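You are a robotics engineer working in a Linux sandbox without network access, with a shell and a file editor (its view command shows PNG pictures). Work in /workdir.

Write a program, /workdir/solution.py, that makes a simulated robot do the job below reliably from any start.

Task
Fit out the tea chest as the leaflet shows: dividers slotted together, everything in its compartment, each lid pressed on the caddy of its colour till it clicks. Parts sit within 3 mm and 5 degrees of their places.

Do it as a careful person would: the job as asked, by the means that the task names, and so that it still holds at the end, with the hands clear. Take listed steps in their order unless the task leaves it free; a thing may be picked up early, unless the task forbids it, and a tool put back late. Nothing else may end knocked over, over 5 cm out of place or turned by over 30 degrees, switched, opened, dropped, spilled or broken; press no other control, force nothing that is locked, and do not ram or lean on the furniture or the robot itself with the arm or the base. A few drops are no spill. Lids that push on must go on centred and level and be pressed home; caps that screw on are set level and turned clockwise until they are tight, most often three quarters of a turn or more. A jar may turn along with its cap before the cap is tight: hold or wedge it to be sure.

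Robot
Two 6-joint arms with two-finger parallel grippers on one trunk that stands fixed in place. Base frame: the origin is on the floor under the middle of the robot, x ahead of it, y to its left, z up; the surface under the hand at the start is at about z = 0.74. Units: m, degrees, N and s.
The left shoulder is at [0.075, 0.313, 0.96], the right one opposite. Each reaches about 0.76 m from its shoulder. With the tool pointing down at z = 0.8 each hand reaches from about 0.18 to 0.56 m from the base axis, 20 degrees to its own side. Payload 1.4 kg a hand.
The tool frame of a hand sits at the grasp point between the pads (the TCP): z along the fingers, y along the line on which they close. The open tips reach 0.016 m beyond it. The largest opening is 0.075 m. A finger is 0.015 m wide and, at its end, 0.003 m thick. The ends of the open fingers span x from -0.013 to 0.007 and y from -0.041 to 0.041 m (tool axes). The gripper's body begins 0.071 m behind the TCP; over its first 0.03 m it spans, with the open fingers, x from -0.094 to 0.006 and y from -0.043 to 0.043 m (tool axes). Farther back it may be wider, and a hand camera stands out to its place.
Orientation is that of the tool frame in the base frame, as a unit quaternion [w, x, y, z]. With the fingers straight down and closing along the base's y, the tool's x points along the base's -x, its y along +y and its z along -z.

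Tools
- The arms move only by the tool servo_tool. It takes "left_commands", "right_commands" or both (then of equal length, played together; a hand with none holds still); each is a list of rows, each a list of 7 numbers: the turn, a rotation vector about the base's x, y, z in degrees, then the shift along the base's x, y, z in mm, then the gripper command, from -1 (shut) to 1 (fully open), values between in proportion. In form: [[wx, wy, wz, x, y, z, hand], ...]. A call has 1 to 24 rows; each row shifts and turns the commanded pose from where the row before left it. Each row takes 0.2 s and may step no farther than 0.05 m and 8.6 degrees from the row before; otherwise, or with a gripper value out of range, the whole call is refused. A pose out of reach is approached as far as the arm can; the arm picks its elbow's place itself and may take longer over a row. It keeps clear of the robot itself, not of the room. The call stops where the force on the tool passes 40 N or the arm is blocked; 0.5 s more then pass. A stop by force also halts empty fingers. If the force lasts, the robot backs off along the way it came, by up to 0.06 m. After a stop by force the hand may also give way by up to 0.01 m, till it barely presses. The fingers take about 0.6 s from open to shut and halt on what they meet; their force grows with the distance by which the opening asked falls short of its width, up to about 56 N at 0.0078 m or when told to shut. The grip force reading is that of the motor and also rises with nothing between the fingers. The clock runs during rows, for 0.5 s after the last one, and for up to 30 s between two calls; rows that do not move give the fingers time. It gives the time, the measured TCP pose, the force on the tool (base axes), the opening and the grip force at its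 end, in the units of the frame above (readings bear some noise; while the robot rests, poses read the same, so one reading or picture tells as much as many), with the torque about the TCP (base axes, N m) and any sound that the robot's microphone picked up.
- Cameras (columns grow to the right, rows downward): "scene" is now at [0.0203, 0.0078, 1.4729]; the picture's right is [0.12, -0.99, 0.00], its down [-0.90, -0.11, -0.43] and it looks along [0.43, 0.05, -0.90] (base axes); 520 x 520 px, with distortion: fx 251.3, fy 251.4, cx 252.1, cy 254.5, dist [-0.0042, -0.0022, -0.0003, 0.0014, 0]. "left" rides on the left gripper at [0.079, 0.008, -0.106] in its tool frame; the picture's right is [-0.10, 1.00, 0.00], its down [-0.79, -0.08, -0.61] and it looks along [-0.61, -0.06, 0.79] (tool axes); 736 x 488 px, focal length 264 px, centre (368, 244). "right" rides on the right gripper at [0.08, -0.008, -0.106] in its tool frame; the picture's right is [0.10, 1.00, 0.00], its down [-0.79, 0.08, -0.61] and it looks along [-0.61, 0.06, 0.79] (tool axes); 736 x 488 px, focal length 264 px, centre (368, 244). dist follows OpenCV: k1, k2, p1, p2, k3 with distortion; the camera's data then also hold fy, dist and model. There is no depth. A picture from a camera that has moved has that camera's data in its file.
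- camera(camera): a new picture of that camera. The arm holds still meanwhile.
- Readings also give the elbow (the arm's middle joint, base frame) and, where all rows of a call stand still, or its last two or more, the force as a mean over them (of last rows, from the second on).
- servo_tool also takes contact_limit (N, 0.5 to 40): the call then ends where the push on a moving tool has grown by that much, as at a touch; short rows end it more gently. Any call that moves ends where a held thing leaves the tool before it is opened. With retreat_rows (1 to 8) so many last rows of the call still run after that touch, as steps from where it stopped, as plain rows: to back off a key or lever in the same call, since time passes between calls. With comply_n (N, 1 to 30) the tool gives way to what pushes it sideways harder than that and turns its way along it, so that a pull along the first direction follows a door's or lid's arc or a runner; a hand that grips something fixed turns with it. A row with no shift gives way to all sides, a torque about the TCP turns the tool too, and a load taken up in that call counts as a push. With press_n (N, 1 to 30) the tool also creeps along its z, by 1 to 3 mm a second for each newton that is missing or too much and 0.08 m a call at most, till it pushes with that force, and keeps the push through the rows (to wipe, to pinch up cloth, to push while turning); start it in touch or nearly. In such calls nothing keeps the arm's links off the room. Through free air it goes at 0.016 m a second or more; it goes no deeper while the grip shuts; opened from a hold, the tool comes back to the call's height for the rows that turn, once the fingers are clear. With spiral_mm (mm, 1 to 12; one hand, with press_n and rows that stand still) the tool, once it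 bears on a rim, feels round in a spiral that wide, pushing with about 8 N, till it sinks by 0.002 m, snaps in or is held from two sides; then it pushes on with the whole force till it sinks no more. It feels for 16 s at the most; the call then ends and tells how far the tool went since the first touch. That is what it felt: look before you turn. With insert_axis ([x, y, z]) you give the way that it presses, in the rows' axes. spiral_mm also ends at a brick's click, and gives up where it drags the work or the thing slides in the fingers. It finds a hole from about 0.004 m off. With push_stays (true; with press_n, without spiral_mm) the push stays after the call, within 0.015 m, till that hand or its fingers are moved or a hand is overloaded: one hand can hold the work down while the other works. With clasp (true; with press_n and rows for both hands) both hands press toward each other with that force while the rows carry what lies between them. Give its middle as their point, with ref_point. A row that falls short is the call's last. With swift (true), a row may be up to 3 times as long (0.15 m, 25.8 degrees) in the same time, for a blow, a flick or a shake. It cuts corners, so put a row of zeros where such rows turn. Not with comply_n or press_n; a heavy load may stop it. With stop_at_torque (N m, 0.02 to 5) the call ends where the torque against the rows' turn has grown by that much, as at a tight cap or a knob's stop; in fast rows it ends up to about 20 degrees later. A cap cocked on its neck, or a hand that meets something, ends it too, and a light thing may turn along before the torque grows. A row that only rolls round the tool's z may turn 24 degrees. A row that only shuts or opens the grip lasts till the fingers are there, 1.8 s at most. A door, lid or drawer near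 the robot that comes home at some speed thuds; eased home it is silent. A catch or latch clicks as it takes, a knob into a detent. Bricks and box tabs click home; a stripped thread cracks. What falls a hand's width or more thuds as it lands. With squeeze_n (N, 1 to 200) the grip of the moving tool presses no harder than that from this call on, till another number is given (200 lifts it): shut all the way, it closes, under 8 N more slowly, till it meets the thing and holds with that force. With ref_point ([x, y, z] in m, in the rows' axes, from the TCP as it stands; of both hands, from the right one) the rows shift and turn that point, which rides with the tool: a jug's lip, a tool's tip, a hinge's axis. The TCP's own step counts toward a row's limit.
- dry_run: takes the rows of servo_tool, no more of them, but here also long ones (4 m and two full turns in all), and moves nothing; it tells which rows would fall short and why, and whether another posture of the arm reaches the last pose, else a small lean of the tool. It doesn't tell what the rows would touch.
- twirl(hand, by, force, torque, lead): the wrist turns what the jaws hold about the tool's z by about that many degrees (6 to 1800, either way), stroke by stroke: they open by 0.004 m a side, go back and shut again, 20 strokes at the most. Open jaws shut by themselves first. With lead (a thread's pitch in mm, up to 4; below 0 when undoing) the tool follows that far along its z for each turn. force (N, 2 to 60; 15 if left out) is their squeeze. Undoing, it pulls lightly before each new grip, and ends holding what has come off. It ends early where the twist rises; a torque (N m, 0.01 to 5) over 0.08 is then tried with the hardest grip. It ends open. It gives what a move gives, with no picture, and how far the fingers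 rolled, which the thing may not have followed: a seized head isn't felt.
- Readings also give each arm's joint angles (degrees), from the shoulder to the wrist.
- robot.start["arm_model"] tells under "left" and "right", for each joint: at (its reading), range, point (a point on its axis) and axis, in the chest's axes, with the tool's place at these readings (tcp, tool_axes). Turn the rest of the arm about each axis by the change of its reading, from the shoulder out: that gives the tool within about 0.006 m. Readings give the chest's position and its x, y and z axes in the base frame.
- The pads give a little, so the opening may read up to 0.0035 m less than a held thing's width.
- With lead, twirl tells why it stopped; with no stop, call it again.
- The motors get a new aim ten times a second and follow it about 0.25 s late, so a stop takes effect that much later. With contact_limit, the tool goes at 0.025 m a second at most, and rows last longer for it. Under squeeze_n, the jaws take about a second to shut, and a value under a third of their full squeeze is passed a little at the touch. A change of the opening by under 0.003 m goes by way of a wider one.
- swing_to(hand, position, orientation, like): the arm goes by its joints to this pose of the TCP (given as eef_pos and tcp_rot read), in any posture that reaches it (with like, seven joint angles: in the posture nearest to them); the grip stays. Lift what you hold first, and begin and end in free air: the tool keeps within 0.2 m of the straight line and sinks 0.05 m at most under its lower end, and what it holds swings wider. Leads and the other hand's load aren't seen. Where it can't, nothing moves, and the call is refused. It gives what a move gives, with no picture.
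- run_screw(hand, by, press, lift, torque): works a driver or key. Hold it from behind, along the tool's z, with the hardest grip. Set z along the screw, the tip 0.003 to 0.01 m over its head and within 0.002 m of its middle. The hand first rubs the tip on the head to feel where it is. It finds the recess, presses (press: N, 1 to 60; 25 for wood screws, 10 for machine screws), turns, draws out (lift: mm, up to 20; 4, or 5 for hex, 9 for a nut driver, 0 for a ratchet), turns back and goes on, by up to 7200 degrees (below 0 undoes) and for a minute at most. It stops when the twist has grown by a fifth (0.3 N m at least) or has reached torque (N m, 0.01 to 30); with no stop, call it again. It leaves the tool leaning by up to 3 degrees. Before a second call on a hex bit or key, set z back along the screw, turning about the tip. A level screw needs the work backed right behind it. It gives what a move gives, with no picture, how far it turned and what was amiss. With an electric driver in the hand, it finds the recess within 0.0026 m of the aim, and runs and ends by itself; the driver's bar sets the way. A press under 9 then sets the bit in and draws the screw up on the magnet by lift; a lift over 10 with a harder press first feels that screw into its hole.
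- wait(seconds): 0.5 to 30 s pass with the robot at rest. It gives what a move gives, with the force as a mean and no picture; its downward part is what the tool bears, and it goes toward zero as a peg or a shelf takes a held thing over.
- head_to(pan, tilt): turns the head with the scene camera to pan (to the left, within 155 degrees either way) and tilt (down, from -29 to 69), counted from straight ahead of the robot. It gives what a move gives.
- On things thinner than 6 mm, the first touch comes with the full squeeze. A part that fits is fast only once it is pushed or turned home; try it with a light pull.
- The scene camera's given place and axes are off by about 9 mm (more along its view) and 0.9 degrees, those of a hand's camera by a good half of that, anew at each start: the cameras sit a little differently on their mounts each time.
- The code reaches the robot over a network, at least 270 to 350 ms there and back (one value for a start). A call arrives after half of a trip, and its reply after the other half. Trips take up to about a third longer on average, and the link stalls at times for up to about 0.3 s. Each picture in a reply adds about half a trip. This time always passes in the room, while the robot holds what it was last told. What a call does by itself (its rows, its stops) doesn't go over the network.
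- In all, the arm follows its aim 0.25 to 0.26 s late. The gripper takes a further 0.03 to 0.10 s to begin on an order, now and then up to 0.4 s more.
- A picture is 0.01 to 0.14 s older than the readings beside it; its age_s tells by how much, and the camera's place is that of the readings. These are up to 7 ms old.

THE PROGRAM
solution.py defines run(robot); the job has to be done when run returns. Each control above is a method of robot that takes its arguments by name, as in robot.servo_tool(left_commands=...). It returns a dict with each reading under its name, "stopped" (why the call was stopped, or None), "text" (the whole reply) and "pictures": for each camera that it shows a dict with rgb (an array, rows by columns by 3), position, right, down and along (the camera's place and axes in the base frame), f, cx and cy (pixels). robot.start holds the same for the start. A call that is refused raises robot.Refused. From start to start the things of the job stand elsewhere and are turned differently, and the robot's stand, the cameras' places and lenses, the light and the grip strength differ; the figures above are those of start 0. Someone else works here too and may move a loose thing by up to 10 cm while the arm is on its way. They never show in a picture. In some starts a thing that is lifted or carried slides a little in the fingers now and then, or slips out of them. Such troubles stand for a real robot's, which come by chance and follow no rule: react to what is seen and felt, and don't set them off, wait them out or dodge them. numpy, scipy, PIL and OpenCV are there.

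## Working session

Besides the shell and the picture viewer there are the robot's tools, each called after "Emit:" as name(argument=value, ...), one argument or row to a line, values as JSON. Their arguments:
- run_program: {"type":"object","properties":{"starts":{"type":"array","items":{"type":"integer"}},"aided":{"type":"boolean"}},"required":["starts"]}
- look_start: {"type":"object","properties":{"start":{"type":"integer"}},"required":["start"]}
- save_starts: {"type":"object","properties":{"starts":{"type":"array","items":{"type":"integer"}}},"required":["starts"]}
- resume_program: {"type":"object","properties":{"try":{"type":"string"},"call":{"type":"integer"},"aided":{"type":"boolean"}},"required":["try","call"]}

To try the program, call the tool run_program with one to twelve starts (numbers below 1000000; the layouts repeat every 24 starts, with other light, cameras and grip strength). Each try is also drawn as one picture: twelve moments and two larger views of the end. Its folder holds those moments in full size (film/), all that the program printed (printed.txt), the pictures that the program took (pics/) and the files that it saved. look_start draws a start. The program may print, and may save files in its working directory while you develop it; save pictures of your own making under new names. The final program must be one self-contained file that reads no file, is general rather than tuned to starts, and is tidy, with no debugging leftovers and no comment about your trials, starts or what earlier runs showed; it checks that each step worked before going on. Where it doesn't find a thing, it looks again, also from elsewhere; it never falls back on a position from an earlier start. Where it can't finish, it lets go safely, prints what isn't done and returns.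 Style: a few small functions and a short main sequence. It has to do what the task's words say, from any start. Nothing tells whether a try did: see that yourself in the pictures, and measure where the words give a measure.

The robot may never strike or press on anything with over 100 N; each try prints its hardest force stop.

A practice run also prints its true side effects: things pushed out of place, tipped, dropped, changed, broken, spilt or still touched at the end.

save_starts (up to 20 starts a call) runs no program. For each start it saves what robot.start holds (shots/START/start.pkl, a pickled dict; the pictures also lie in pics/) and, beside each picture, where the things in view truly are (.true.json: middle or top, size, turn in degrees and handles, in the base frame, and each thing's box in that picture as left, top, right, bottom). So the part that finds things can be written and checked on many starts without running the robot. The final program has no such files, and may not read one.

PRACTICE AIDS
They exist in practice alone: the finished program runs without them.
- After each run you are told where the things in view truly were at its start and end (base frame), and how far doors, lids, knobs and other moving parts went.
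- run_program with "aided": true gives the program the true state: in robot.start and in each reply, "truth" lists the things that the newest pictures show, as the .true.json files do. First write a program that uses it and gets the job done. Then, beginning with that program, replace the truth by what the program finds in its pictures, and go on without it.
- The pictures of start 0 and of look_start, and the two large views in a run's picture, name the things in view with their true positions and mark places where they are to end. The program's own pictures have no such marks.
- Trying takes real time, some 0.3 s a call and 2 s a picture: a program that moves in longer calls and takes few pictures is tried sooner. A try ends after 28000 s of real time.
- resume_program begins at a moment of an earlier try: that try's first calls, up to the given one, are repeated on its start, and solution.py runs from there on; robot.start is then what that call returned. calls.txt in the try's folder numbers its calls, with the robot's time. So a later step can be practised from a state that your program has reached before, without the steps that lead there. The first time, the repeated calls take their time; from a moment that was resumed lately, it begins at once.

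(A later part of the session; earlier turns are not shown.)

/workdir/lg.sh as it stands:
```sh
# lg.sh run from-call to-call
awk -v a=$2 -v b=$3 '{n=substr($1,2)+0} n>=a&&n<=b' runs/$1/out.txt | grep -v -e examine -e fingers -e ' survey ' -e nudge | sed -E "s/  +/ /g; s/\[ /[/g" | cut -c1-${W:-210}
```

View /workdir/v/a.png

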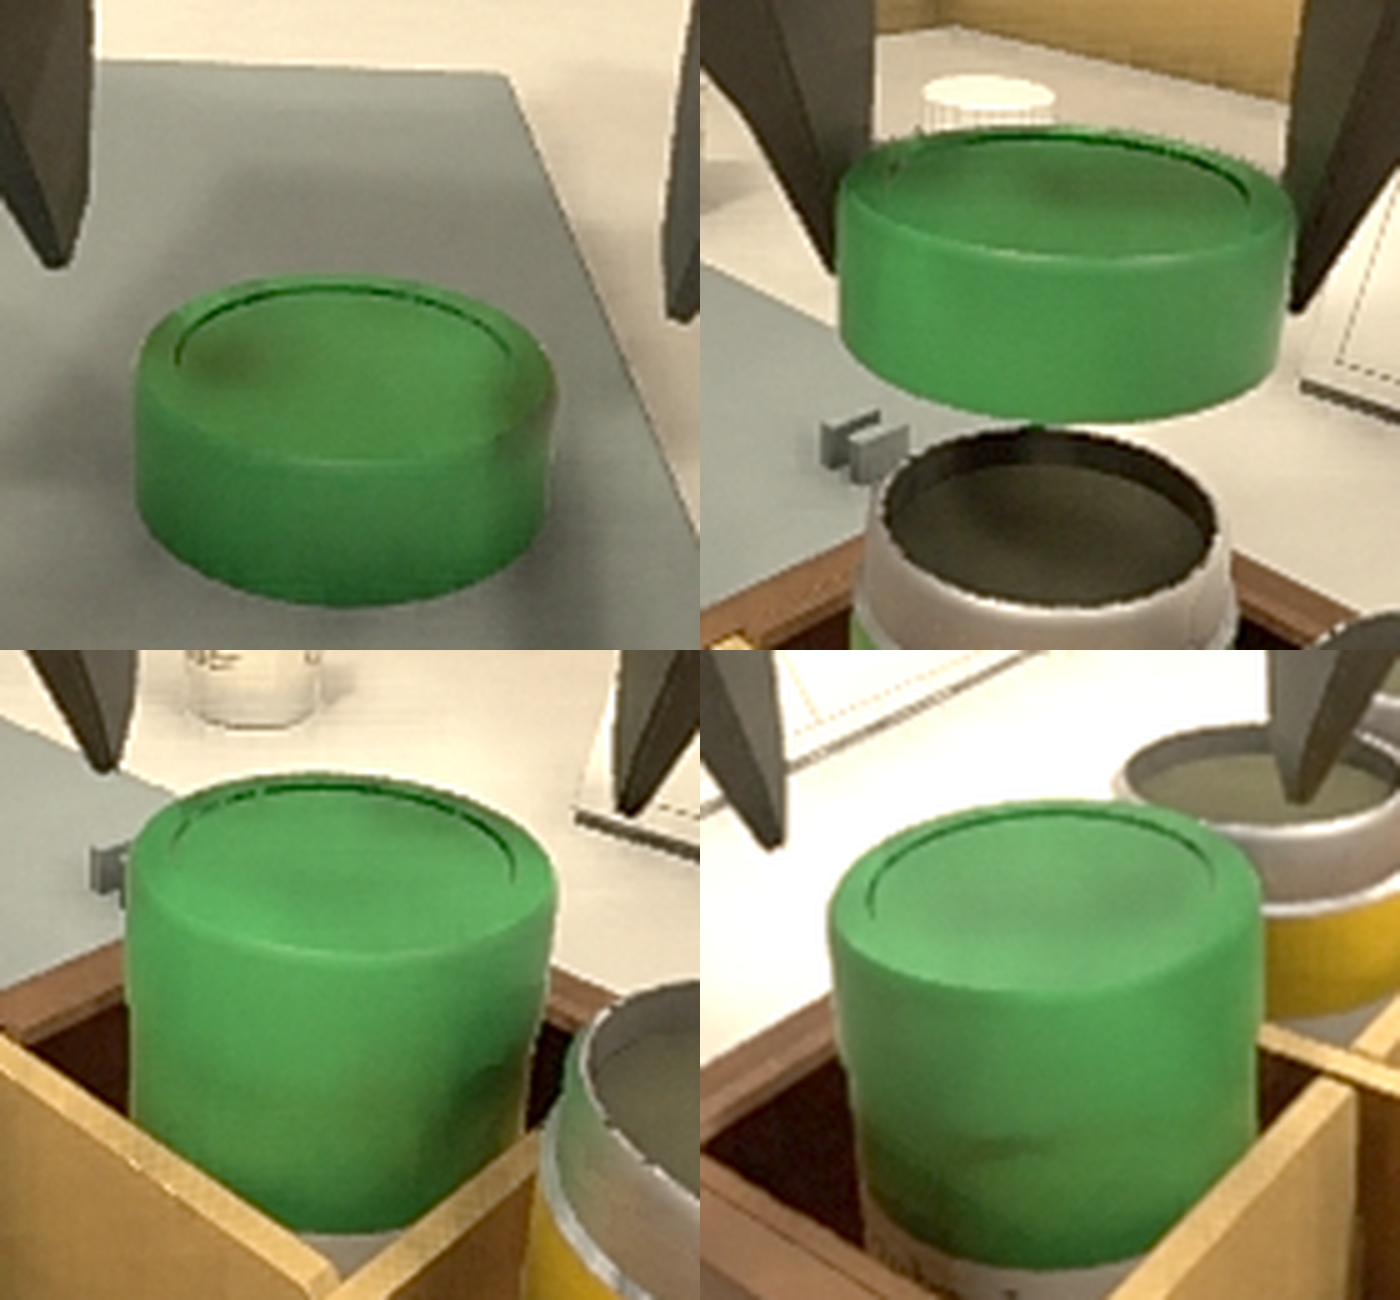

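```bash
cd /workdir && sed -i "s/^m.MODE=.*/m.MODE=lambda slots:slots[5:] if run[4:] in('start0','start1') else slots/" rp.py && grep -h "real " runs/013_*/out.txt | cut -c1-80; (for r in 30 27 34; do timeout 560 python3 rp.py 013_start$r 5000; done) > /tmp/a.log 2>&1 & (for r in 31 46 28; do timeout 560 python3 rp.py 013_start$r 5000; done) > /tmp/b.log 2>&1; wait; cat /tmp/a.log /tmp/b.log
```

```text
[1283 p317 t2274] real 4282.84 cpu 289.49
[1297 p287 t2180] real 4330.38 cpu 226.32
[163 p55 t309] real 658.64 cpu 55.17
[1081 p313 t2014] real 4323.52 cpu 197.70
[1336 p393 t2399] real 4736.20 cpu 349.81
[1043 p267 t1816] real 3675.41 cpu 172.03
[1237 p307 t2156] real 4709.79 cpu 248.97
[1487 p423 t2749] real 5431.76 cpu 358.52
[1296 p371 t2304] real 4664.88 cpu 345.57
[1459 p436 t2793] real 5410.89 cpu 526.09
Still running in the background as job /tmp/bash_jobs.1000/445d727a8af7 (pid 6695).
```

```bash
cd /workdir && grep -h -B12 "jar has slipped out" runs/013_start30/out.txt runs/013_start31/out.txt | grep -v nudge | sed -E "s/  +/ /g; s/\[ /[/g" | cut -c1-200 | head -120
```

```text
[773 p206 t1317] DONE pink carton at y = 0 mm 2 0.96
[773 p206 t1317] PLAN amber jar at y = -112 mm left 6.08
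[774 p206 t1323] move right 17 miss [-0.34 1. -0.78 0.03 -0.17 0.24] F [1.5 0.5 0.8]
[775 p206 t1327] move left 12 miss [0.29 -0.39 -0.15 0.24 -0.48 -0.38] F [-0.8 0.3 -1.4]
[776 p207 t1327] sight amber jar [1.35 -2.66 1.06 0.54 0.18 0.53] q 0.71 0.49 shown 1.00 [0.36 0.35 0.56 0.23 0.22 3.5 ]
[776 p207 t1327] take amber jar left 6.09 tilt 4.70 5.00 at [462.17 372.87 735.64 0.11 0.39 -31.78]
[777 p207 t1330] move left 3 miss [-0.65 -1.11 0.98 -0.13 0.2 0.12] F [0.9 0.4 0.9]
[778 p208 t1330] sight amber jar [-0.1 -1.48 0.85 0.08 -0.27 0.12] q 0.68 0.49 shown 1.00 [0.36 0.33 0.47 0.22 0.21 3.8 ]
[779 p208 t1332] move left 4 miss [0.03 0.77 -0.52 0.13 0.38 0.25] F [-1.1 -0.9 0.6]
[780 p208 t1334] gripped amber jar 40.40 [0.23 0.67 -1.13 0.01 0.49 0.13]
[780 p208 t1334] destination False [385.12 12.7 740. -0. -0. -40. ] tilt 4.52 margin 33.01
[781 p208 t1336] TEXT stopped in row 8 (left hand): the held thing left the tool; the commanded pose is now the measured one
[781 p208 t1336] SETBACK the amber jar has slipped out
--
[852 p224 t1467] sight white jar [-2.11 -4.31 0.82 -0.54 0.07 -1.32] q 0.68 1.00 shown 0.96 [0.38 0.33 0.36 0.46 0.25 1.74]
[852 p224 t1467] take white jar left 11.25 tilt 46.46 60.00 at [703.58 292.06 743.25 0.62 13.53 -1.47]
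[853 p224 t1469] move left 2 miss [-1.54 0.36 -3.55 -0.04 0.46 0.1 ] F [-2.3 0. 0.7]
[854 p225 t1469] sight white jar [0.36 0.7 0.58 0.84 -0.69 0.97] q 0.67 0.99 shown 0.90 [0.39 0.33 0.34 0.74 0.27 3.1 ]
[858 p225 t1475] move left 4 miss [-0.25 1.63 2.81 -0.1 -0.13 0.1 ] F [-0.6 -0.2 1.1]
[860 p225 t1478] gripped white jar 39.90 [0.56 1.14 1.5 -0.14 -0.17 0.2 ]
[860 p225 t1478] destination False [386.78 -116.55 740. 0. 0. -50. ] tilt 60.17 margin 46.58
[861 p225 t1481] TEXT stopped in row 10 (left hand): the held thing left the tool; the commanded pose is now the measured one
[861 p225 t1481] SETBACK the white jar has slipped out
--
[902 p232 t1489] move left 17 miss [-1.48 3.76 3.68 0.6 0.29 -0.18] F [2. -0.4 0.3]
[903 p232 t1494] move right 18 miss [2.88 2.45 -0.97 0.67 0.1 -0.26] F [-0.2 -2.5 0.2]
[904 p233 t1494] sight amber jar [-2.05 1.46 -3.78 -0.1 0.32 0.26] q 0.81 0.39 shown 1.00 [0.33 0.36 0.57 0.2 0.21 3.62]
[904 p233 t1494] take amber jar right 2.21 tilt 0.34 0.00 at [322.99 17.54 736.22 -0.23 0.26 -49.74]
[905 p233 t1497] move right 3 miss [-1.54 -1.84 -0.23 -0.73 -0.04 0.16] F [1.1 1.7 -0.4]
[906 p234 t1497] sight amber jar [0.53 0.07 0.12 -0.18 -0.46 0.21] q 0.75 0.47 shown 1.00 [0.36 0.33 0.49 0.21 0.21 3.91]
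[908 p234 t1500] move right 3 miss [0.53 2.39 1.08 0.04 -0.05 0.1 ] F [-0.2 -1.2 1.5]
[910 p234 t1503] gripped amber jar 40.70 [-1.73 -0.7 -2.69 -0.27 0.04 -0.05]
[910 p234 t1503] destination False [321.41 -180.74 740. 0. -0. 20. ] tilt 0.23 margin 51.94
[911 p234 t1507] TEXT stopped in row 17 (right hand): the held thing left the tool; the commanded pose is now the measured one
[911 p234 t1507] SETBACK the amber jar has slipped out
--
[979 p246 t1635] lean left 3 miss [-1.9 0.21 2.06 0.23 0.48 -0.62] F [5.6 -6.9 0.1] [0.17, 0.02, 0.01]
[981 p246 t1639] move left 6 miss [-0.47 -0.07 2.53 -0.16 0.43 -0.51] F [-0.2 0. -1.3]
[981 p246 t1639] PLAN white jar at y = -56 mm right 3.91
[983 p246 t1647] move left 24 miss [1.27 -1.08 2.32 -0.26 -0.17 -0.36] F [1.1 0. 0.7]
[984 p246 t1651] move right 11 miss [2.01 1.21 -1.09 0.33 -0.44 -0.23] F [-0.7 -0.2 2.4]
[985 p247 t1651] sight white jar [0.44 4.37 -2.62 -0.14 0.14 0.99] q 0.70 0.85 shown 1.00 [0.34 0.42 0.45 0.21 0.23 2.87]
[985 p247 t1651] take white jar right 3.90 tilt 24.83 25.00 at [368.58 -175.99 737.38 -0.2 0.05 -59.01]
[986 p247 t1653] move right 3 miss [-0.81 -0.42 -0.58 -0.41 -0.12 0.2 ] F [0.2 -0.4 1.3]
[987 p248 t1653] sight white jar [0.48 -0.73 0.42 0.01 -0.31 -0.78] q 0.65 0.85 shown 1.00 [0.44 0.33 0.4 0.23 0.23 3.69]
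[988 p248 t1655] move right 3 miss [-1.44 -0.33 0.94 0.09 -0.06 -0.22] F [-4. -1.7 0.6]
[989 p248 t1657] gripped white jar 40.40 [-1.07 -1.15 1.14 0.26 -0.01 -0.45]
[990 p248 t1660] TEXT stopped in row 8 (right hand): the held thing left the tool; the commanded pose is now the measured one
[990 p248 t1660] SETBACK the white jar has slipped out
--
[991 p248 t1664] move right 10 miss [-1.65 -1. 1.19 -0.41 -0.29 0.33] F [1.3 1.1 -0.3]
[992 p248 t1669] move left 19 miss [5.13 -1.65 0.51 -0.41 -0.52 -0.3 ] F [-3. 0.4 -0.6]
[993 p249 t1669] sight white jar [0.56 -4.91 2.83 -0.59 -0.41 -2.25] q 0.77 0.95 shown 1.00 [0.38 0.34 0.35 0.2 0.19 1.56]
[993 p249 t1669] take white jar left 11.09 tilt 50.18 50.00 at [724.37 345.66 737.16 -0.02 -0.17 9.32]
[994 p249 t1671] move left 3 miss [-1.21 0.7 -5.33 0.17 0.66 0.15] F [3.5 0.2 -0.1]
[995 p250 t1671] sight white jar [-1.26 3.75 1.12 -0.01 1.11 -0.07] q 0.80 0.58 shown 0.93 [0.39 0.33 0.33 0.19 0.2 3.4 ]
[997 p250 t1675] move left 3 miss [2.78 -2.31 3.89 0.16 -0.86 -0.03] F [15.8 1.6 -2.1]
[999 p250 t1678] gripped white jar 40.00 [1.64 -0.29 2.48 -0.22 -0.35 -0.06]
[999 p250 t1678] destination False [320.9 -50.67 740. -0. -0. -60. ] tilt 50.35 margin 39.33
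[1000 p250 t1680] TEXT stopped in row 8 (left hand): the held thing left the tool; the commanded pose is now the measured one
[1000 p250 t1680] SETBACK the white jar has slipped out
--
[1123 p283 t1938] move right 8 miss [3.68 0.15 3.62 0.13 -0.56 -0.1 ] F [0. 0.4 -0.3]
[1123 p283 t1938] PLAN amber jar at y = 112 mm right 8.94
[1124 p283 t1943] move right 9 miss [-0.63 0.45 -0.69 -0.16 0.37 0.06] F [0.6 0.3 -0.8]
[1125 p284 t1943] sight amber jar [-2.12 -1.87 -3.84 -0.02 0.19 -0.49] q 0.57 0.80 shown 0.91 [0.35 0.34 0.73 1.5 3.72 0.29]
[1125 p284 t1943] take amber jar right 8.93 tilt 40.02 50.00 at [319.92 -215.56 757.16 -68.85 69.67 69.05]
[1126 p284 t1946] move right 4 miss [0.04 -1.08 0.07 0.11 -0.1 -0.05] F [0. 0.6 1.2]
[1127 p285 t1946] sight amber jar [0.36 -1.17 0.09 -0.04 0.31 -0.15] q 0.61 0.72 shown 0.92 [0.33 0.33 0.49 3.96 0.27 0.24]
[1128 p285 t1948] move right 5 miss [1.81 0.67 0.3 0.33 -0.41 0.02] F [-3.3 -2.5 1.9]
[1130 p285 t1951] gripped amber jar 39.80 [1.56 1.2 -0.51 0.14 0.13 0.07]
[1130 p285 t1951] destination False [373.73 11.51 740. 0. -0. 40. ] tilt 50.14 margin 39.11
[1131 p285 t1954] TEXT stopped in row 8 (right hand): the held thing left the tool; the commanded pose is now the measured one
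[1131 p285 t1954] SETBACK the amber jar has slipped out
```

```bash
cd /workdir && for r in 0 1 26 27 28 30 31 33 34 46; do echo "== $r"; grep SETBACK runs/013_start$r/out.txt | sed -E 's/^\[([0-9]+) p[0-9]+ t[0-9]+\] SETBACK /\1 /' | awk '{n=$1; $1=""; if($0==l){c++} else {if(l!="")printf "%s%s x%d;",f,l,c; l=$0;c=1;f=n}} END{print f l" x"c}' | cut -c1-1500; done
```

```text
== 0
106 the right arm fell short: stopped in row 1 (right hand): the force on the tool passed its limit at 40 N (the readings are from after the stop); the commanded pose is now the measured one x2;360 the yellow lid is not where it was x1;371 the yellow lid is not to be seen x1;392 the right arm did not get where it was sent x2;420 the yellow lid is not to be seen x6;713 the blue lid has not clicked x2;1123 the white jar cannot be brought over its place x3
== 1
223 the green lid has not clicked x1;383 the yellow lid has not clicked x1;651 the blue lid has not clicked x2;841 the blue lid is not where it was x1;852 the blue lid is not to be seen x1;907 the right arm did not get where it was sent x1;1031 the amber jar has slipped out x1;1159 the white jar has slipped out x1
== 26
146 the right arm fell short: out of reach x18
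== 27
68 the right arm fell short: out of reach x1;423 the green lid has not clicked x1;488 the yellow lid has not clicked x1;495 the yellow lid cannot be brought over its place x1;752 the pink carton has caught on an edge x1;895 the amber jar is not where it was x1;905 the amber jar is not to be seen x2;942 the amber jar is not where it was x1;950 the amber jar is not to be seen x6
== 28
414 the green lid is out of reach x12;575 the yellow lid is not where it was x1;586 the yellow lid is not to be seen x9
== 30
225 the green caddy has slipped out x1;689 the purple lid has not clicked x1;781 the amber jar has slipped out x1;861 the white jar has slipped out x1
== 31
644 the blue lid has not clicked x2;775 the purple lid has not clicked x1;911 the amber jar has slipped out x1;990 the white jar has slipped out x2;1131 the amber jar has slipped out x1
== 33
128 the wood long divider does not find its grooves x1;250 the wood short divider does not go down x1;372 the yellow caddy is not where it was x1;632 the yellow lid is not where it was x1;645 the yellow lid is not to be seen x9;1074 the pink carton has caught on an edge x1;1133 the amber jar is not where it was x1;1166 the amber jar has caught on an edge x2;1188 the right arm fell short: stopped in row 6 (right hand): the arm was blocked; the commanded pose is now the measured one x1;1199 the amber jar has caught on an edge x1;1205 the amber jar cannot be brought over its place x1;1216 the amber jar has caught on an edge x2;1238 the white jar is not where it was x3
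== 34
255 the wood short divider does not find its grooves x1;576 the yellow lid is not where it was x1;587 the yellow lid is not to be seen x10
== 46
66 the left arm fell short: out of reach x1;634 the yellow lid is not where it was x1;645 the yellow lid is not to be seen x6;772 the red lid is not where it was x1;787 the red lid is not to be seen x11;1429 the amber jar is not where it was x1
```

```bash
cd /workdir && sh lg.sh 013_start26 138 152; echo; sh lg.sh 013_start27 64 70; echo; sh lg.sh 013_start46 62 68; echo; sh lg.sh 013_start0 98 112
```

```text
[138 p53 t280] move right 15 miss [-0.47 -0.87 0.53 0.3 -0.33 0.12] F [-1.3 -4.5 -0.7]
[139 p54 t280] sight wood short divider [0.02 -2.67 1.06 0.28 0.12 -0.37] q 0.90 0.95 shown 1.00 [0.55 0.32 0.55 0.16 0.22 0.12]
[139 p54 t280] take wood short divider right 9.50 tilt 39.96 40.00 at [400.92 191.8 747.7 0.08 0.04 0.04]
[140 p54 t283] move right 4 miss [1.86 2.54 -0.35 0.45 -0.2 -0.45] F [6. 16.1 -0.7]
[141 p55 t283] sight wood short divider [1.04 -0.29 0.26 -0.22 0.02 -0.11] q 0.87 0.97 shown 0.96 [0.65 0.32 0.51 0.16 0.21 0.12]
[142 p55 t285] move right 4 miss [-1.93 -3.27 -2.23 -0.67 0.38 0.01] F [0.4 0.4 1. ]
[145 p55 t289] gripped wood short divider 3.10 [0.53 0.55 0.85 0.16 -0.22 0.09]
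[146 p55 t290] TEXT right hand out of reach, approached as far as the arm can: row 4 (row 4: the arm would meet the other arm; short by 0.005 m and 0.0 degrees)
[146 p55 t290] SETBACK the right arm fell short: out of reach
[147 p55 t292] TEXT right hand out of reach, approached as far as the arm can: row 1 (row 1: the arm would meet the other arm; short by 0.006 m and 0.0 degrees)
[147 p55 t292] SETBACK the right arm fell short: out of reach
[148 p55 t293] TEXT right hand out of reach, approached as far as the arm can: row 1 (row 1: the arm would meet the other arm; short by 0.006 m and 1.0 degrees)
[148 p55 t293] SETBACK the right arm fell short: out of reach
[149 p55 t294] TEXT right hand out of reach, approached as far as the arm can: row 1 (row 1: the arm would meet the other arm; short by 0.005 m and 0.0 degrees)
[149 p55 t294] SETBACK the right arm fell short: out of reach
[150 p55 t295] TEXT right hand out of reach, approached as far as the arm can: row 1 (row 1: the arm would meet the other arm; short by 0.006 m and 1.0 degrees)
[150 p55 t295] SETBACK the right arm fell short: out of reach
[151 p55 t296] TEXT right hand out of reach, approached as far as the arm can: row 1 (row 1: the arm would meet the other arm; short by 0.006 m and 1.0 degrees)
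[151 p55 t296] SETBACK the right arm fell short: out of reach
[152 p55 t297] TEXT right hand out of reach, approached as far as the arm can: row 1 (row 1: the arm would meet the other arm; short by 0.005 m and 0.0 degrees)
[152 p55 t297] SETBACK the right arm fell short: out of reach

[65 p27 t170] gripped wood long divider 3.10 [-0.2 1.3 -1.18 0.24 0.09 -0.06]
[66 p27 t175] move left 19 miss [0.26 0.13 -0.26 -0.29 -0.23 0.03] F [0.6 -0.4 -0.3]
[67 p28 t175] chest left [-0.95 -1.14 -1.09 0.25 -0.13 -0.19] q 0.95 shown 0.47 [0.36 0.86 0.47 0.31 0.46 0.12]
[67 p28 t175] load wood long divider [0.29 0.14 0.57 0.2 -0.47 0.12] q 0.93 0.88 shown 0.23 [2.87 0.42 2.63 0.36 2.51 0.2 ]
[67 p28 t175] TRUTH held wood long divider [-4.95 4.85 92.24 -0.75 -0.73 -90.05] [('long divider', [0.508, 0.035, 0.851], -90.0, 0)]
[67 p28 t175] destination True [511.28 31.42 746.61 0.3 0.09 -90.24] tilt 14.19 margin 21.05
[68 p28 t180] TEXT right hand out of reach, approached as far as the arm can: row 17 (row 17: the arm would meet the other arm; short by 0.028 m and 2.0 degrees) the right forearm leant on something, up to 6 N
[68 p28 t180] SETBACK the right arm fell short: out of reach
[69 p28 t182] move left 3 miss [1.27 3.02 1.2 -0.69 0.07 -0.05] F [-4.1 1.4 -0.5]
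[70 p29 t182] chest left [-0.15 -0.25 -1.28 0.3 -0.12 -0.06] q 0.95 shown 0.47 [0.37 0.88 0.48 0.32 0.47 0.12]
[70 p29 t182] load wood long divider [0.14 0.07 0.21 0.09 -0.36 0.15] q 0.93 0.84 shown 0.23 [2.87 0.42 2.63 0.36 2.5 0.21]
[70 p29 t182] TRUTH held wood long divider [-4.69 6.79 94.79 -0.73 -0.95 -89.91] [('long divider', [0.508, 0.036, 0.854], -90.0, 0)]
[70 p29 t182] destination True [511.13 31.17 746.42 0.33 0.13 -90.29] tilt 13.78 margin 19.54

[62 p27 t160] gripped wood long divider 3.00 [-1.36 1.34 -1.1 0.25 0.29 -0.18]
[63 p27 t165] move left 19 miss [0.65 -1.7 -1.46 -0.06 0.14 -0.38] F [-0.1 -0.7 0.1]
[64 p28 t165] chest left [3.28 -0.99 -0.14 -0.06 -0.15 -0.04] q 0.97 shown 0.42 [0.38 0.84 0.5 0.33 0.52 0.12]
[64 p28 t165] load wood long divider [-0.24 -0.12 1.62 -0.11 -0.76 -0.25] q 0.90 0.94 shown 0.22 [2.87 0.38 2.35 0.24 2.4 0.22]
[64 p28 t165] TRUTH held wood long divider [-16.77 3.39 88.5 -0.62 -0.19 -90.16] [('long divider', [0.496, 0.136, 0.849], -90.0, 0)]
[64 p28 t165] destination True [520.88 128.63 747.56 0.07 -0.16 -90.58] tilt 9.01 margin 16.18
[65 p28 t171] move right 19 miss [1.55 0.42 -1.29 0.12 -0.21 -0.07] F [-0.5 -0.9 0.2]
[66 p28 t173] TEXT left hand out of reach, approached as far as the arm can: row 5 (row 5: the arm would meet the other arm; short by 0.004 m and 0.0 degrees)
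[66 p28 t173] SETBACK the left arm fell short: out of reach
[67 p28 t175] move left 5 miss [1.77 1.3 2.08 -0.25 -0.23 0.15] F [-2.5 0.6 0.3]
[68 p29 t175] chest left [0.72 2. 0.27 0.04 0.05 0.23] q 0.99 shown 0.44 [0.38 0.84 0.51 0.34 0.52 0.12]
[68 p29 t175] load wood long divider [-0.12 -0.14 0.47 -0.15 0.19 -0.21] q 0.90 0.89 shown 0.22 [2.88 0.38 2.33 0.23 2.37 0.22]
[68 p29 t175] TRUTH held wood long divider [-16.99 5.28 93.17 0.42 -0.34 -90.15] [('long divider', [0.496, 0.137, 0.855], -90.0, 1)]
[68 p29 t175] destination True [521.64 130.61 747.97 -0. 0.07 -90.36] tilt 9.10 margin 15.49

[98 p36 t234] sight yellow caddy [-0.02 -0.03 -0.03 0.19 0.04 2.29] q 0.73 0.75 shown 1.00 [0.37 0.33 0.38 0.21 0.21 2.84]
[99 p36 t236] move right 4 miss [-0.62 0.05 0.07 -0.18 -0.04 0.19] F [0.8 0.1 1.2]
[100 p36 t238] gripped yellow caddy 44.70 [-0.3 -0.37 0.52 0.16 -0.29 0.26]
[101 p36 t244] move right 21 miss [-0.79 -0.74 -1.81 0.19 0.39 0.27] F [-1.7 -1.7 -1.1]
[102 p37 t244] chest right [4.05 4.98 -1.66 0.34 0.11 0.61] q 0.93 shown 0.37 [0.56 0.7 0.56 0.31 0.33 0.25]
[102 p37 t244] load yellow caddy [-0.61 -0.24 -0.15 0.09 0.47 -0.02] q 0.77 0.83 shown 0.84 [0.34 0.33 0.38 0.36 0.24 0.54]
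[102 p37 t244] TRUTH held yellow caddy [9.57 40.49 92.18 -0.04 0.85 47.49] [('long divider', [0.488, 0.246, 0.767], 0.0, 0), ('yellow tea caddy', [0.523, 0.074, 0.86], 46.0, 1)]
[102 p37 t244] destination True [535.18 92.56 746.32 0.37 -0.04 48.3 ] tilt 30.92 margin 9.82
[103 p37 t247] move right 4 miss [-1.58 -1.73 -7.61 -0.2 0.21 -0.1 ] F [-10.3 -8. -3. ]
[104 p38 t247] chest right [0.67 2.65 0.69 -0.16 0.15 -0.32] q 0.96 shown 0.38 [0.4 0.79 0.44 0.18 0.27 0.17]
[104 p38 t247] load yellow caddy [-0.08 -0.22 -0.03 0.21 0.3 -0.13] q 0.83 0.88 shown 0.84 [0.34 0.33 0.38 0.36 0.22 0.54]
[104 p38 t247] TRUTH held yellow caddy [25.08 51.86 45.33 0.18 -0.03 48.37] [('long divider', [0.488, 0.246, 0.767], 0.0, 0), ('yellow tea caddy', [0.537, 0.085, 0.815], 46.0, 1)]
[106 p38 t250] TEXT stopped in row 1 (right hand): the force on the tool passed its limit at 40 N (the readings are from after the stop); the commanded pose is now the measured one
[106 p38 t250] SETBACK the right arm fell short: stopped in row 1 (right hand): the force on the tool passed its limit at 40 N (the readings are from after the stop); the commanded pose is now the measured one
[107 p38 t253] move right 8 miss [0.38 2.34 1.87 -0.01 -0.27 0.06] F [-2.8 -3.3 -1.4]
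[108 p39 t253] chest right [-0.19 0.11 -1.16 -0.13 0.09 0.03] q 0.83 shown 0.36 [0.55 0.69 0.55 0.31 0.33 0.25]
[108 p39 t253] load yellow caddy [0.27 -0.19 -0.01 0.22 -2.55 -0.12] q 0.77 0.82 shown 0.84 [0.34 0.33 0.38 0.35 0.24 0.54]
[108 p39 t253] TRUTH held yellow caddy [13.78 46.84 95.46 0.9 -2.59 46.81] [('long divider', [0.488, 0.246, 0.767], 0.0, 0), ('yellow tea caddy', [0.526, 0.08, 0.864], 45.0, 4)]
[108 p39 t253] destination False [333.32 169.48 740. -0. -0. 60. ] tilt 28.48 margin 55.51
[109 p39 t258] move right 14 miss [-1.21 -3.32 -0.99 -0.21 0.18 0.09] F [-0.5 -1.4 0.4]
[110 p39 t260] lean right 4 miss [0.77 -0.48 2.5 -0.01 -0.09 -0.13] F [-2.5 -4.1 -0.5] [-0.05, 0.04, 0.03]
[112 p39 t264] move right 6 miss [2.77 0.85 3.63 0.32 -0.19 -0.21] F [6.1 11.5 0.4]
[112 p39 t264] PLAN yellow caddy at y = 56 mm left 2.74
```

```bash
cd /workdir && cat /tmp/a.log /tmp/b.log; W=170 sh lg.sh 013_start0 1105 1135 | grep -v TRUTH; echo; W=170 sh lg.sh 013_start27 476 500 | grep -v TRUTH; echo;  W=170 sh lg.sh 013_start0 380 394
```

```text
Setback: the green caddy has slipped out.
Setback: the purple lid has not clicked.
Setback: the amber jar has slipped out.
Setback: the white jar has slipped out.
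013_start30 349
Setback: the right arm fell short: out of reach.
Setback: the green lid has not clicked.
Setback: the yellow lid has not clicked.
Setback: the yellow lid cannot be brought over its place.
Setback: the pink carton has caught on an edge.
Setback: the amber jar is not where it was.
Setback: the amber jar is not to be seen.
Setback: the amber jar is not to be seen.
Setback: the amber jar is not where it was.
Setback: the amber jar is not to be seen.
Setback: the amber jar is not to be seen.
Setback: the amber jar is not to be seen.
Setback: the amber jar is not to be seen.
Setback: the amber jar is not to be seen.
Setback: the amber jar is not to be seen.
Not done: the amber jar at y = 112 mm.
013_start27 353
Setback: the blue lid has not clicked.
Setback: the blue lid has not clicked.
Setback: the purple lid has not clicked.
Setback: the amber jar has slipped out.
Setback: the white jar has slipped out.
Setback: the white jar has slipped out.
Setback: the amber jar has slipped out.
Not done: the yellow caddy at y = 56 mm.
013_start31 406
[1105 p273 t1969] release [0.42 -0.26 -0.26 -0.12 -0.19 0.06]
[1107 p273 t1973] move left 5 miss [3.32 -1.41 5.63 -0.69 -0.73 0.04] F [-0.5 -0.1 -0.8]
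[1108 p274 t1973] chest left [0.17 1.9 0.65 -0.04 0.35 0.18] q 0.95 shown 0.22 [0.58 0.86 1.27 0.41 0.2 0.26]
[1108 p274 t1973] sight amber jar [-0.35 1.09 -0.81 -0.24 -0.3 -1.62] q 0.50 0.73 shown 0.81 [0.45 0.34 0.47 0.27 0.3 2.9 ]
[1108 p274 t1973] DONE amber jar at y = -112 mm 1 1.04
[1108 p274 t1973] PLAN white jar at y = -56 mm left 6.23
[1110 p274 t1982] move left 24 miss [-2.03 2.29 -4.72 -0.01 -0.09 -0.1 ] F [0.4 1. -1.1]
[1111 p275 t1982] sight white jar [-1.63 -1.11 0.12 0.71 2.1 -1.29] q 0.63 0.76 shown 1.00 [0.38 0.39 0.47 0.25 0.22 3.25]
[1111 p275 t1982] take white jar left 6.15 tilt 28.29 30.00 at [397.31 546.14 738.28 0.11 2.3 -33.22]
[1112 p275 t1984] move left 2 miss [0.66 -3.19 0.87 0.1 0.19 -0.01] F [-0.9 -0.9 1.1]
[1113 p276 t1984] sight white jar [0.5 -1.33 1.53 -0.33 -1.74 2.19] q 0.77 0.60 shown 1.00 [0.4 0.33 0.39 0.21 0.25 3.27]
[1114 p276 t1987] move left 4 miss [1.34 -1.28 1.2 -0.27 0.22 -0.05] F [-0.3 -1.1 1.8]
[1116 p276 t1990] gripped white jar 40.00 [-0.65 -0.98 -1.18 -0.09 -0.22 0.09]
[1118 p276 t1997] move left 24 miss [-2.89 -3.62 1.15 0.15 0.1 -0.22] F [-2.8 3. -1.3]
[1119 p277 t1997] chest left [0.68 -2.57 -0.42 0.14 0.15 -0.12] q 0.92 shown 0.64 [0.36 0.32 0.42 0.15 0.14 0.13]
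[1119 p277 t1997] load white jar [0.16 -0.13 -1.61 0.05 -0.7 -0.06] q 0.81 0.93 shown 0.72 [0.36 0.35 0.41 0.36 0.23 0.55]
[1120 p277 t2002] move left 15 miss [-1.25 6.27 -8.42 0.13 0.72 0.26] F [-10.5 6.6 -2.8]
[1121 p278 t2002] chest left [0.1 2.92 -0.14 -0.35 0.33 -0.02] q 0.93 shown 0.28 [0.51 0.74 0.65 0.39 0.16 0.28]
[1121 p278 t2002] load white jar [-0.66 -0.19 0.22 -0.06 1.49 0.02] q 0.79 0.80 shown 0.71 [0.35 0.35 0.41 0.38 0.25 0.55]
[1122 p278 t2007] move left 15 miss [4.83 -0.9 5.36 1.11 -0.32 -0.42] F [-2.1 1.6 -1.3]
[1123 p279 t2007] chest left [-0.53 -2.91 -0.13 0.12 0.28 -0.04] q 0.95 shown 0.58 [0.36 0.32 0.42 0.16 0.14 0.13]
[1123 p279 t2007] load white jar [0.66 -0.2 0.01 0.14 -1.56 -0.11] q 0.82 0.92 shown 0.72 [0.35 0.35 0.4 0.37 0.21 0.54]
[1123 p279 t2007] SETBACK the white jar cannot be brought over its place
[1124 p279 t2013] move left 15 miss [-3.34 -0.15 -2.69 0.07 0.84 0.41] F [-1.3 1.8 -2.1]
[1125 p280 t2013] chest left [0.27 2.75 -0.17 -0.32 0.42 0.02] q 0.93 shown 0.27 [0.54 0.77 0.67 0.43 0.17 0.29]
[1125 p280 t2013] load white jar [-0.53 -0.18 -0.05 -0.05 1.48 0.01] q 0.77 0.87 shown 0.71 [0.35 0.36 0.41 0.39 0.25 0.55]
[1126 p280 t2018] move left 15 miss [1.31 3.23 1.73 1.11 -0.07 -0.01] F [1.1 -0.6 0.1]
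[1127 p281 t2018] chest left [0.31 -2.99 -0.24 0.11 0.18 -0.01] q 0.93 shown 0.60 [0.36 0.32 0.41 0.15 0.14 0.13]
[1127 p281 t2018] load white jar [0.72 -0.09 -0.14 0.21 -1.56 -0.16] q 0.81 0.94 shown 0.72 [0.35 0.34 0.41 0.36 0.21 0.54]
[1128 p281 t2023] move left 15 miss [-1.21 -2.08 -2.67 -0. 1.47 0.05] F [-1.5 1.4 -0.7]
[1129 p282 t2023] chest left [-0.48 2.52 -0.06 -0.34 0.38 0.06] q 0.92 shown 0.27 [0.53 0.72 0.87 0.42 0.17 0.27]
[1129 p282 t2023] load white jar [-0.13 -0.09 0.04 0.07 0.48 -0.07] q 0.70 0.87 shown 0.72 [0.36 0.35 0.41 0.37 0.3 0.55]
[1129 p282 t2023] SETBACK the white jar cannot be brought over its place
[1130 p282 t2028] move left 14 miss [4.82 -2.95 2.59 0.94 -0.65 -0.09] F [-4.7 3.4 -0.9]
[1131 p283 t2028] chest left [-0.21 -2.14 -0.39 0.11 0.23 -0.04] q 0.92 shown 0.60 [0.36 0.32 0.43 0.16 0.14 0.13]
[1131 p283 t2028] load white jar [0.1 -0.18 0.12 0.15 -0.37 -0.09] q 0.77 0.87 shown 0.72 [0.35 0.34 0.42 0.36 0.22 0.54]
[1132 p283 t2032] move left 7 miss [-4.16 1.35 -1.33 0.48 0.5 -0.05] F [2.3 -2.9 0.1]
[1133 p284 t2032] chest left [0.78 1.72 0.13 -0.02 -0.01 0.17] q 0.91 shown 0.73 [0.32 0.32 0.34 0.12 0.12 0.11]
[1133 p284 t2032] load white jar [0.23 -0.17 -0.35 -0.05 -0.04 -0. ] q 0.79 0.92 shown 0.73 [0.35 0.34 0.41 0.35 0.21 0.55]
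[1134 p284 t2035] move left 9 miss [-0.31 0.97 -1.81 -0.38 0.66 0.1 ] F [2.6 -1.7 -1.1]
[1135 p285 t2035] chest left [-0.06 0.96 0.51 -0.4 0.24 -0.13] q 0.95 shown 0.29 [0.49 0.65 0.63 0.35 0.15 0.25]
[1135 p285 t2035] load white jar [-0.64 -0.3 0.28 -0.15 1.36 0.07] q 0.72 0.87 shown 0.71 [0.36 0.35 0.41 0.38 0.27 0.55]
[1135 p285 t2035] SETBACK the white jar cannot be brought over its place

[476 p144 t887] chest left [0.21 -0.14 -1.34 0.01 0.25 -0.02] q 0.93 shown 0.56 [0.34 0.32 0.33 0.11 0.18 0.11]
[476 p144 t887] load yellow lid [-0.61 -0.74 1.03 -0.29 -0.41 0.07] q 0.73 0.84 shown 0.69 [0.41 0.34 0.58 0.43 0.37 0.6 ]
[483 p144 t897] lean left 4 miss [-0.28 0.8 2.06 -0.04 -0.15 0.09] F [2.4 -0.2 1.2] [-0.01, 0.02, -0.02]
[483 p144 t897] on caddy [-1.26 -0.44 3.06 0.08 -0.14 0.09]
[484 p144 t900] press 6 miss [-1.17 -0.08 -0.54 -0.31 0.07 -0.06] F [1. -0.1 7.5] False
[484 p144 t900] pressed [-1.27 -1.84 0.47 -0.27 -0.16 -0.06]
[485 p144 t902] press 12 miss [-1.77 0.11 -3.41 -0.56 0.41 0.01] F [-3.1 0.8 14.7] False
[485 p144 t902] pressed [-1.85 -2.28 -2.4 -0.69 -0.1 0.01]
[486 p144 t905] press 17 miss [-2.36 -0.35 -5.69 -0.52 0.51 0.01] F [0.4 0.4 21.3] False
[486 p144 t905] pressed [-1.99 -3.04 -4.69 -0.73 0.01 0. ]
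[487 p144 t907] press 22 miss [-3.23 -0.22 -12.4 -0.36 1.18 -0.25] F [-4.2 1.3 26.3] False
[487 p144 t907] pressed [-2.94 -3.69 -11.42 -1.08 0.59 -0.25]
[488 p144 t909] lean left 1 miss [-0.58 0.59 -0.55 -0.47 -0. -0.1 ] F [-3. 0.8 -1.7] [-0.09, -0.06, 0.03]
[488 p144 t909] SETBACK the yellow lid has not clicked
[489 p144 t914] move left 16 miss [0.67 1.89 0.2 0.37 0.1 0.34] F [-4.6 1.3 -0.1]
[490 p145 t914] chest left [1.96 -0.55 -0.92 -0.22 -0.21 -0. ] q 0.95 shown 0.40 [0.35 0.33 0.35 0.14 0.21 0.11]
[490 p145 t914] load yellow lid [3.01 -0.19 -4.15 -0.48 -10.03 0.07] q 0.96 0.76 shown 0.70 [0.37 0.34 0.47 0.44 0.38 0.61]
[491 p145 t918] move left 8 miss [-2.53 -1.9 -3.93 0. 0.5 -0.25] F [-9.3 3.4 -2.1]
[492 p146 t918] chest left [1.06 0.03 -0.57 -0.3 -0.24 0.16] q 0.97 shown 0.32 [0.34 0.34 0.35 0.16 0.25 0.11]
[492 p146 t918] load yellow lid [-0.11 -0.04 1.04 -0.11 -5.12 -0.01] q 0.61 0.89 shown 0.77 [0.37 0.34 0.57 0.53 1.36 0.61]
[494 p146 t928] move left 32 miss [1.47 0.17 4.05 0.19 0.58 0.22] F [2.3 -0.3 -0.1]
[495 p147 t928] chest left [-0.77 0.37 -1.36 0.24 -0.17 -0.1 ] q 0.97 shown 0.53 [0.32 0.32 0.33 0.12 0.13 0.1 ]
[495 p147 t928] load yellow lid [0.35 -0.08 -2.26 -0.25 5.38 -0. ] q 0.73 0.77 shown 0.70 [0.39 0.34 0.49 0.45 0.42 0.61]
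[495 p147 t928] SETBACK the yellow lid cannot be brought over its place
[497 p147 t938] move left 32 miss [-0.7 1.2 -1.87 0.04 0.34 -0.03] F [-2.6 1.9 -0.8]
[498 p148 t938] chest left [0.76 0.32 -1.23 -0.16 -0.23 0.11] q 0.98 shown 0.31 [0.34 0.34 0.36 0.16 0.25 0.11]
[498 p148 t938] load yellow lid [-0.09 -0.33 0.66 -0.68 -0.85 0.02] q 0.86 0.76 shown 0.70 [0.38 0.33 0.48 0.43 0.4 0.61]
[498 p148 t938] destination True [541.64 89.47 796.42 -0.29 -0.09 74.63] tilt 3.39 margin 13.89
[498 p148 t938] caddy [-2.05 2.29 -0.01 0.2 0.3 0.37] q 0.83 0.48 shown 0.47
[499 p148 t941] move left 2 miss [-0.85 -0.87 -0.89 -0.18 -0.02 -0.22] F [-10.3 4.7 -2.6]
[500 p149 t941] chest left [-0.73 -0.42 -0.37 -0.32 -0.42 -0.05] q 0.97 shown 0.31 [0.34 0.33 0.35 0.15 0.23 0.11]
[500 p149 t941] load yellow lid [-0.03 -0.32 -0.18 -0.59 -0.13 0.01] q 0.80 0.75 shown 0.70 [0.37 0.33 0.46 0.43 0.39 0.61]

[381 p100 t736] move left 25 miss [-3.09 1.19 0.54 0.25 -0.02 0.01] F [0.7 0.5 0.5]
[383 p101 t739] move left 8 miss [-2.09 1.26 -2.51 -0.24 0.17 -0.37] F [2.1 0.5 0. ]
[385 p102 t743] move left 11 miss [-0.89 -0.21 3.94 0.01 -0.3 0.34] F [1.2 0.1 0.8]
[386 p102 t746] move right 11 miss [1.71 -3.07 -1.57 0.15 0.06 0.08] F [-1.5 0.2 0.4]
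[388 p103 t750] move right 9 miss [0.05 1.57 2.02 -0.35 -0.12 -0.17] F [-4. -1.2 -1.7]
[390 p104 t753] move right 6 miss [-4.81 0.05 -0.73 -0.07 0.4 0.15] F [2.2 0.1 0.8]
[392 p105 t756] move right 9 miss [38.63 -1.58 9.12 -0.63 -9.29 0.31] F [-19.2 1.7 -3.9]
[392 p105 t756] SETBACK the right arm did not get where it was sent
[393 p105 t760] move right 15 miss [-36.98 5.6 -5. 8.93 2.49 3.73] F [0.9 -0.2 3.5]
[393 p105 t760] SETBACK the right arm did not get where it was sent
[394 p105 t762] move right 4 miss [5.83 -0.06 -6.61 -0.31 -0.15 -0.46] F [-0.4 -0.4 -0.7]
```

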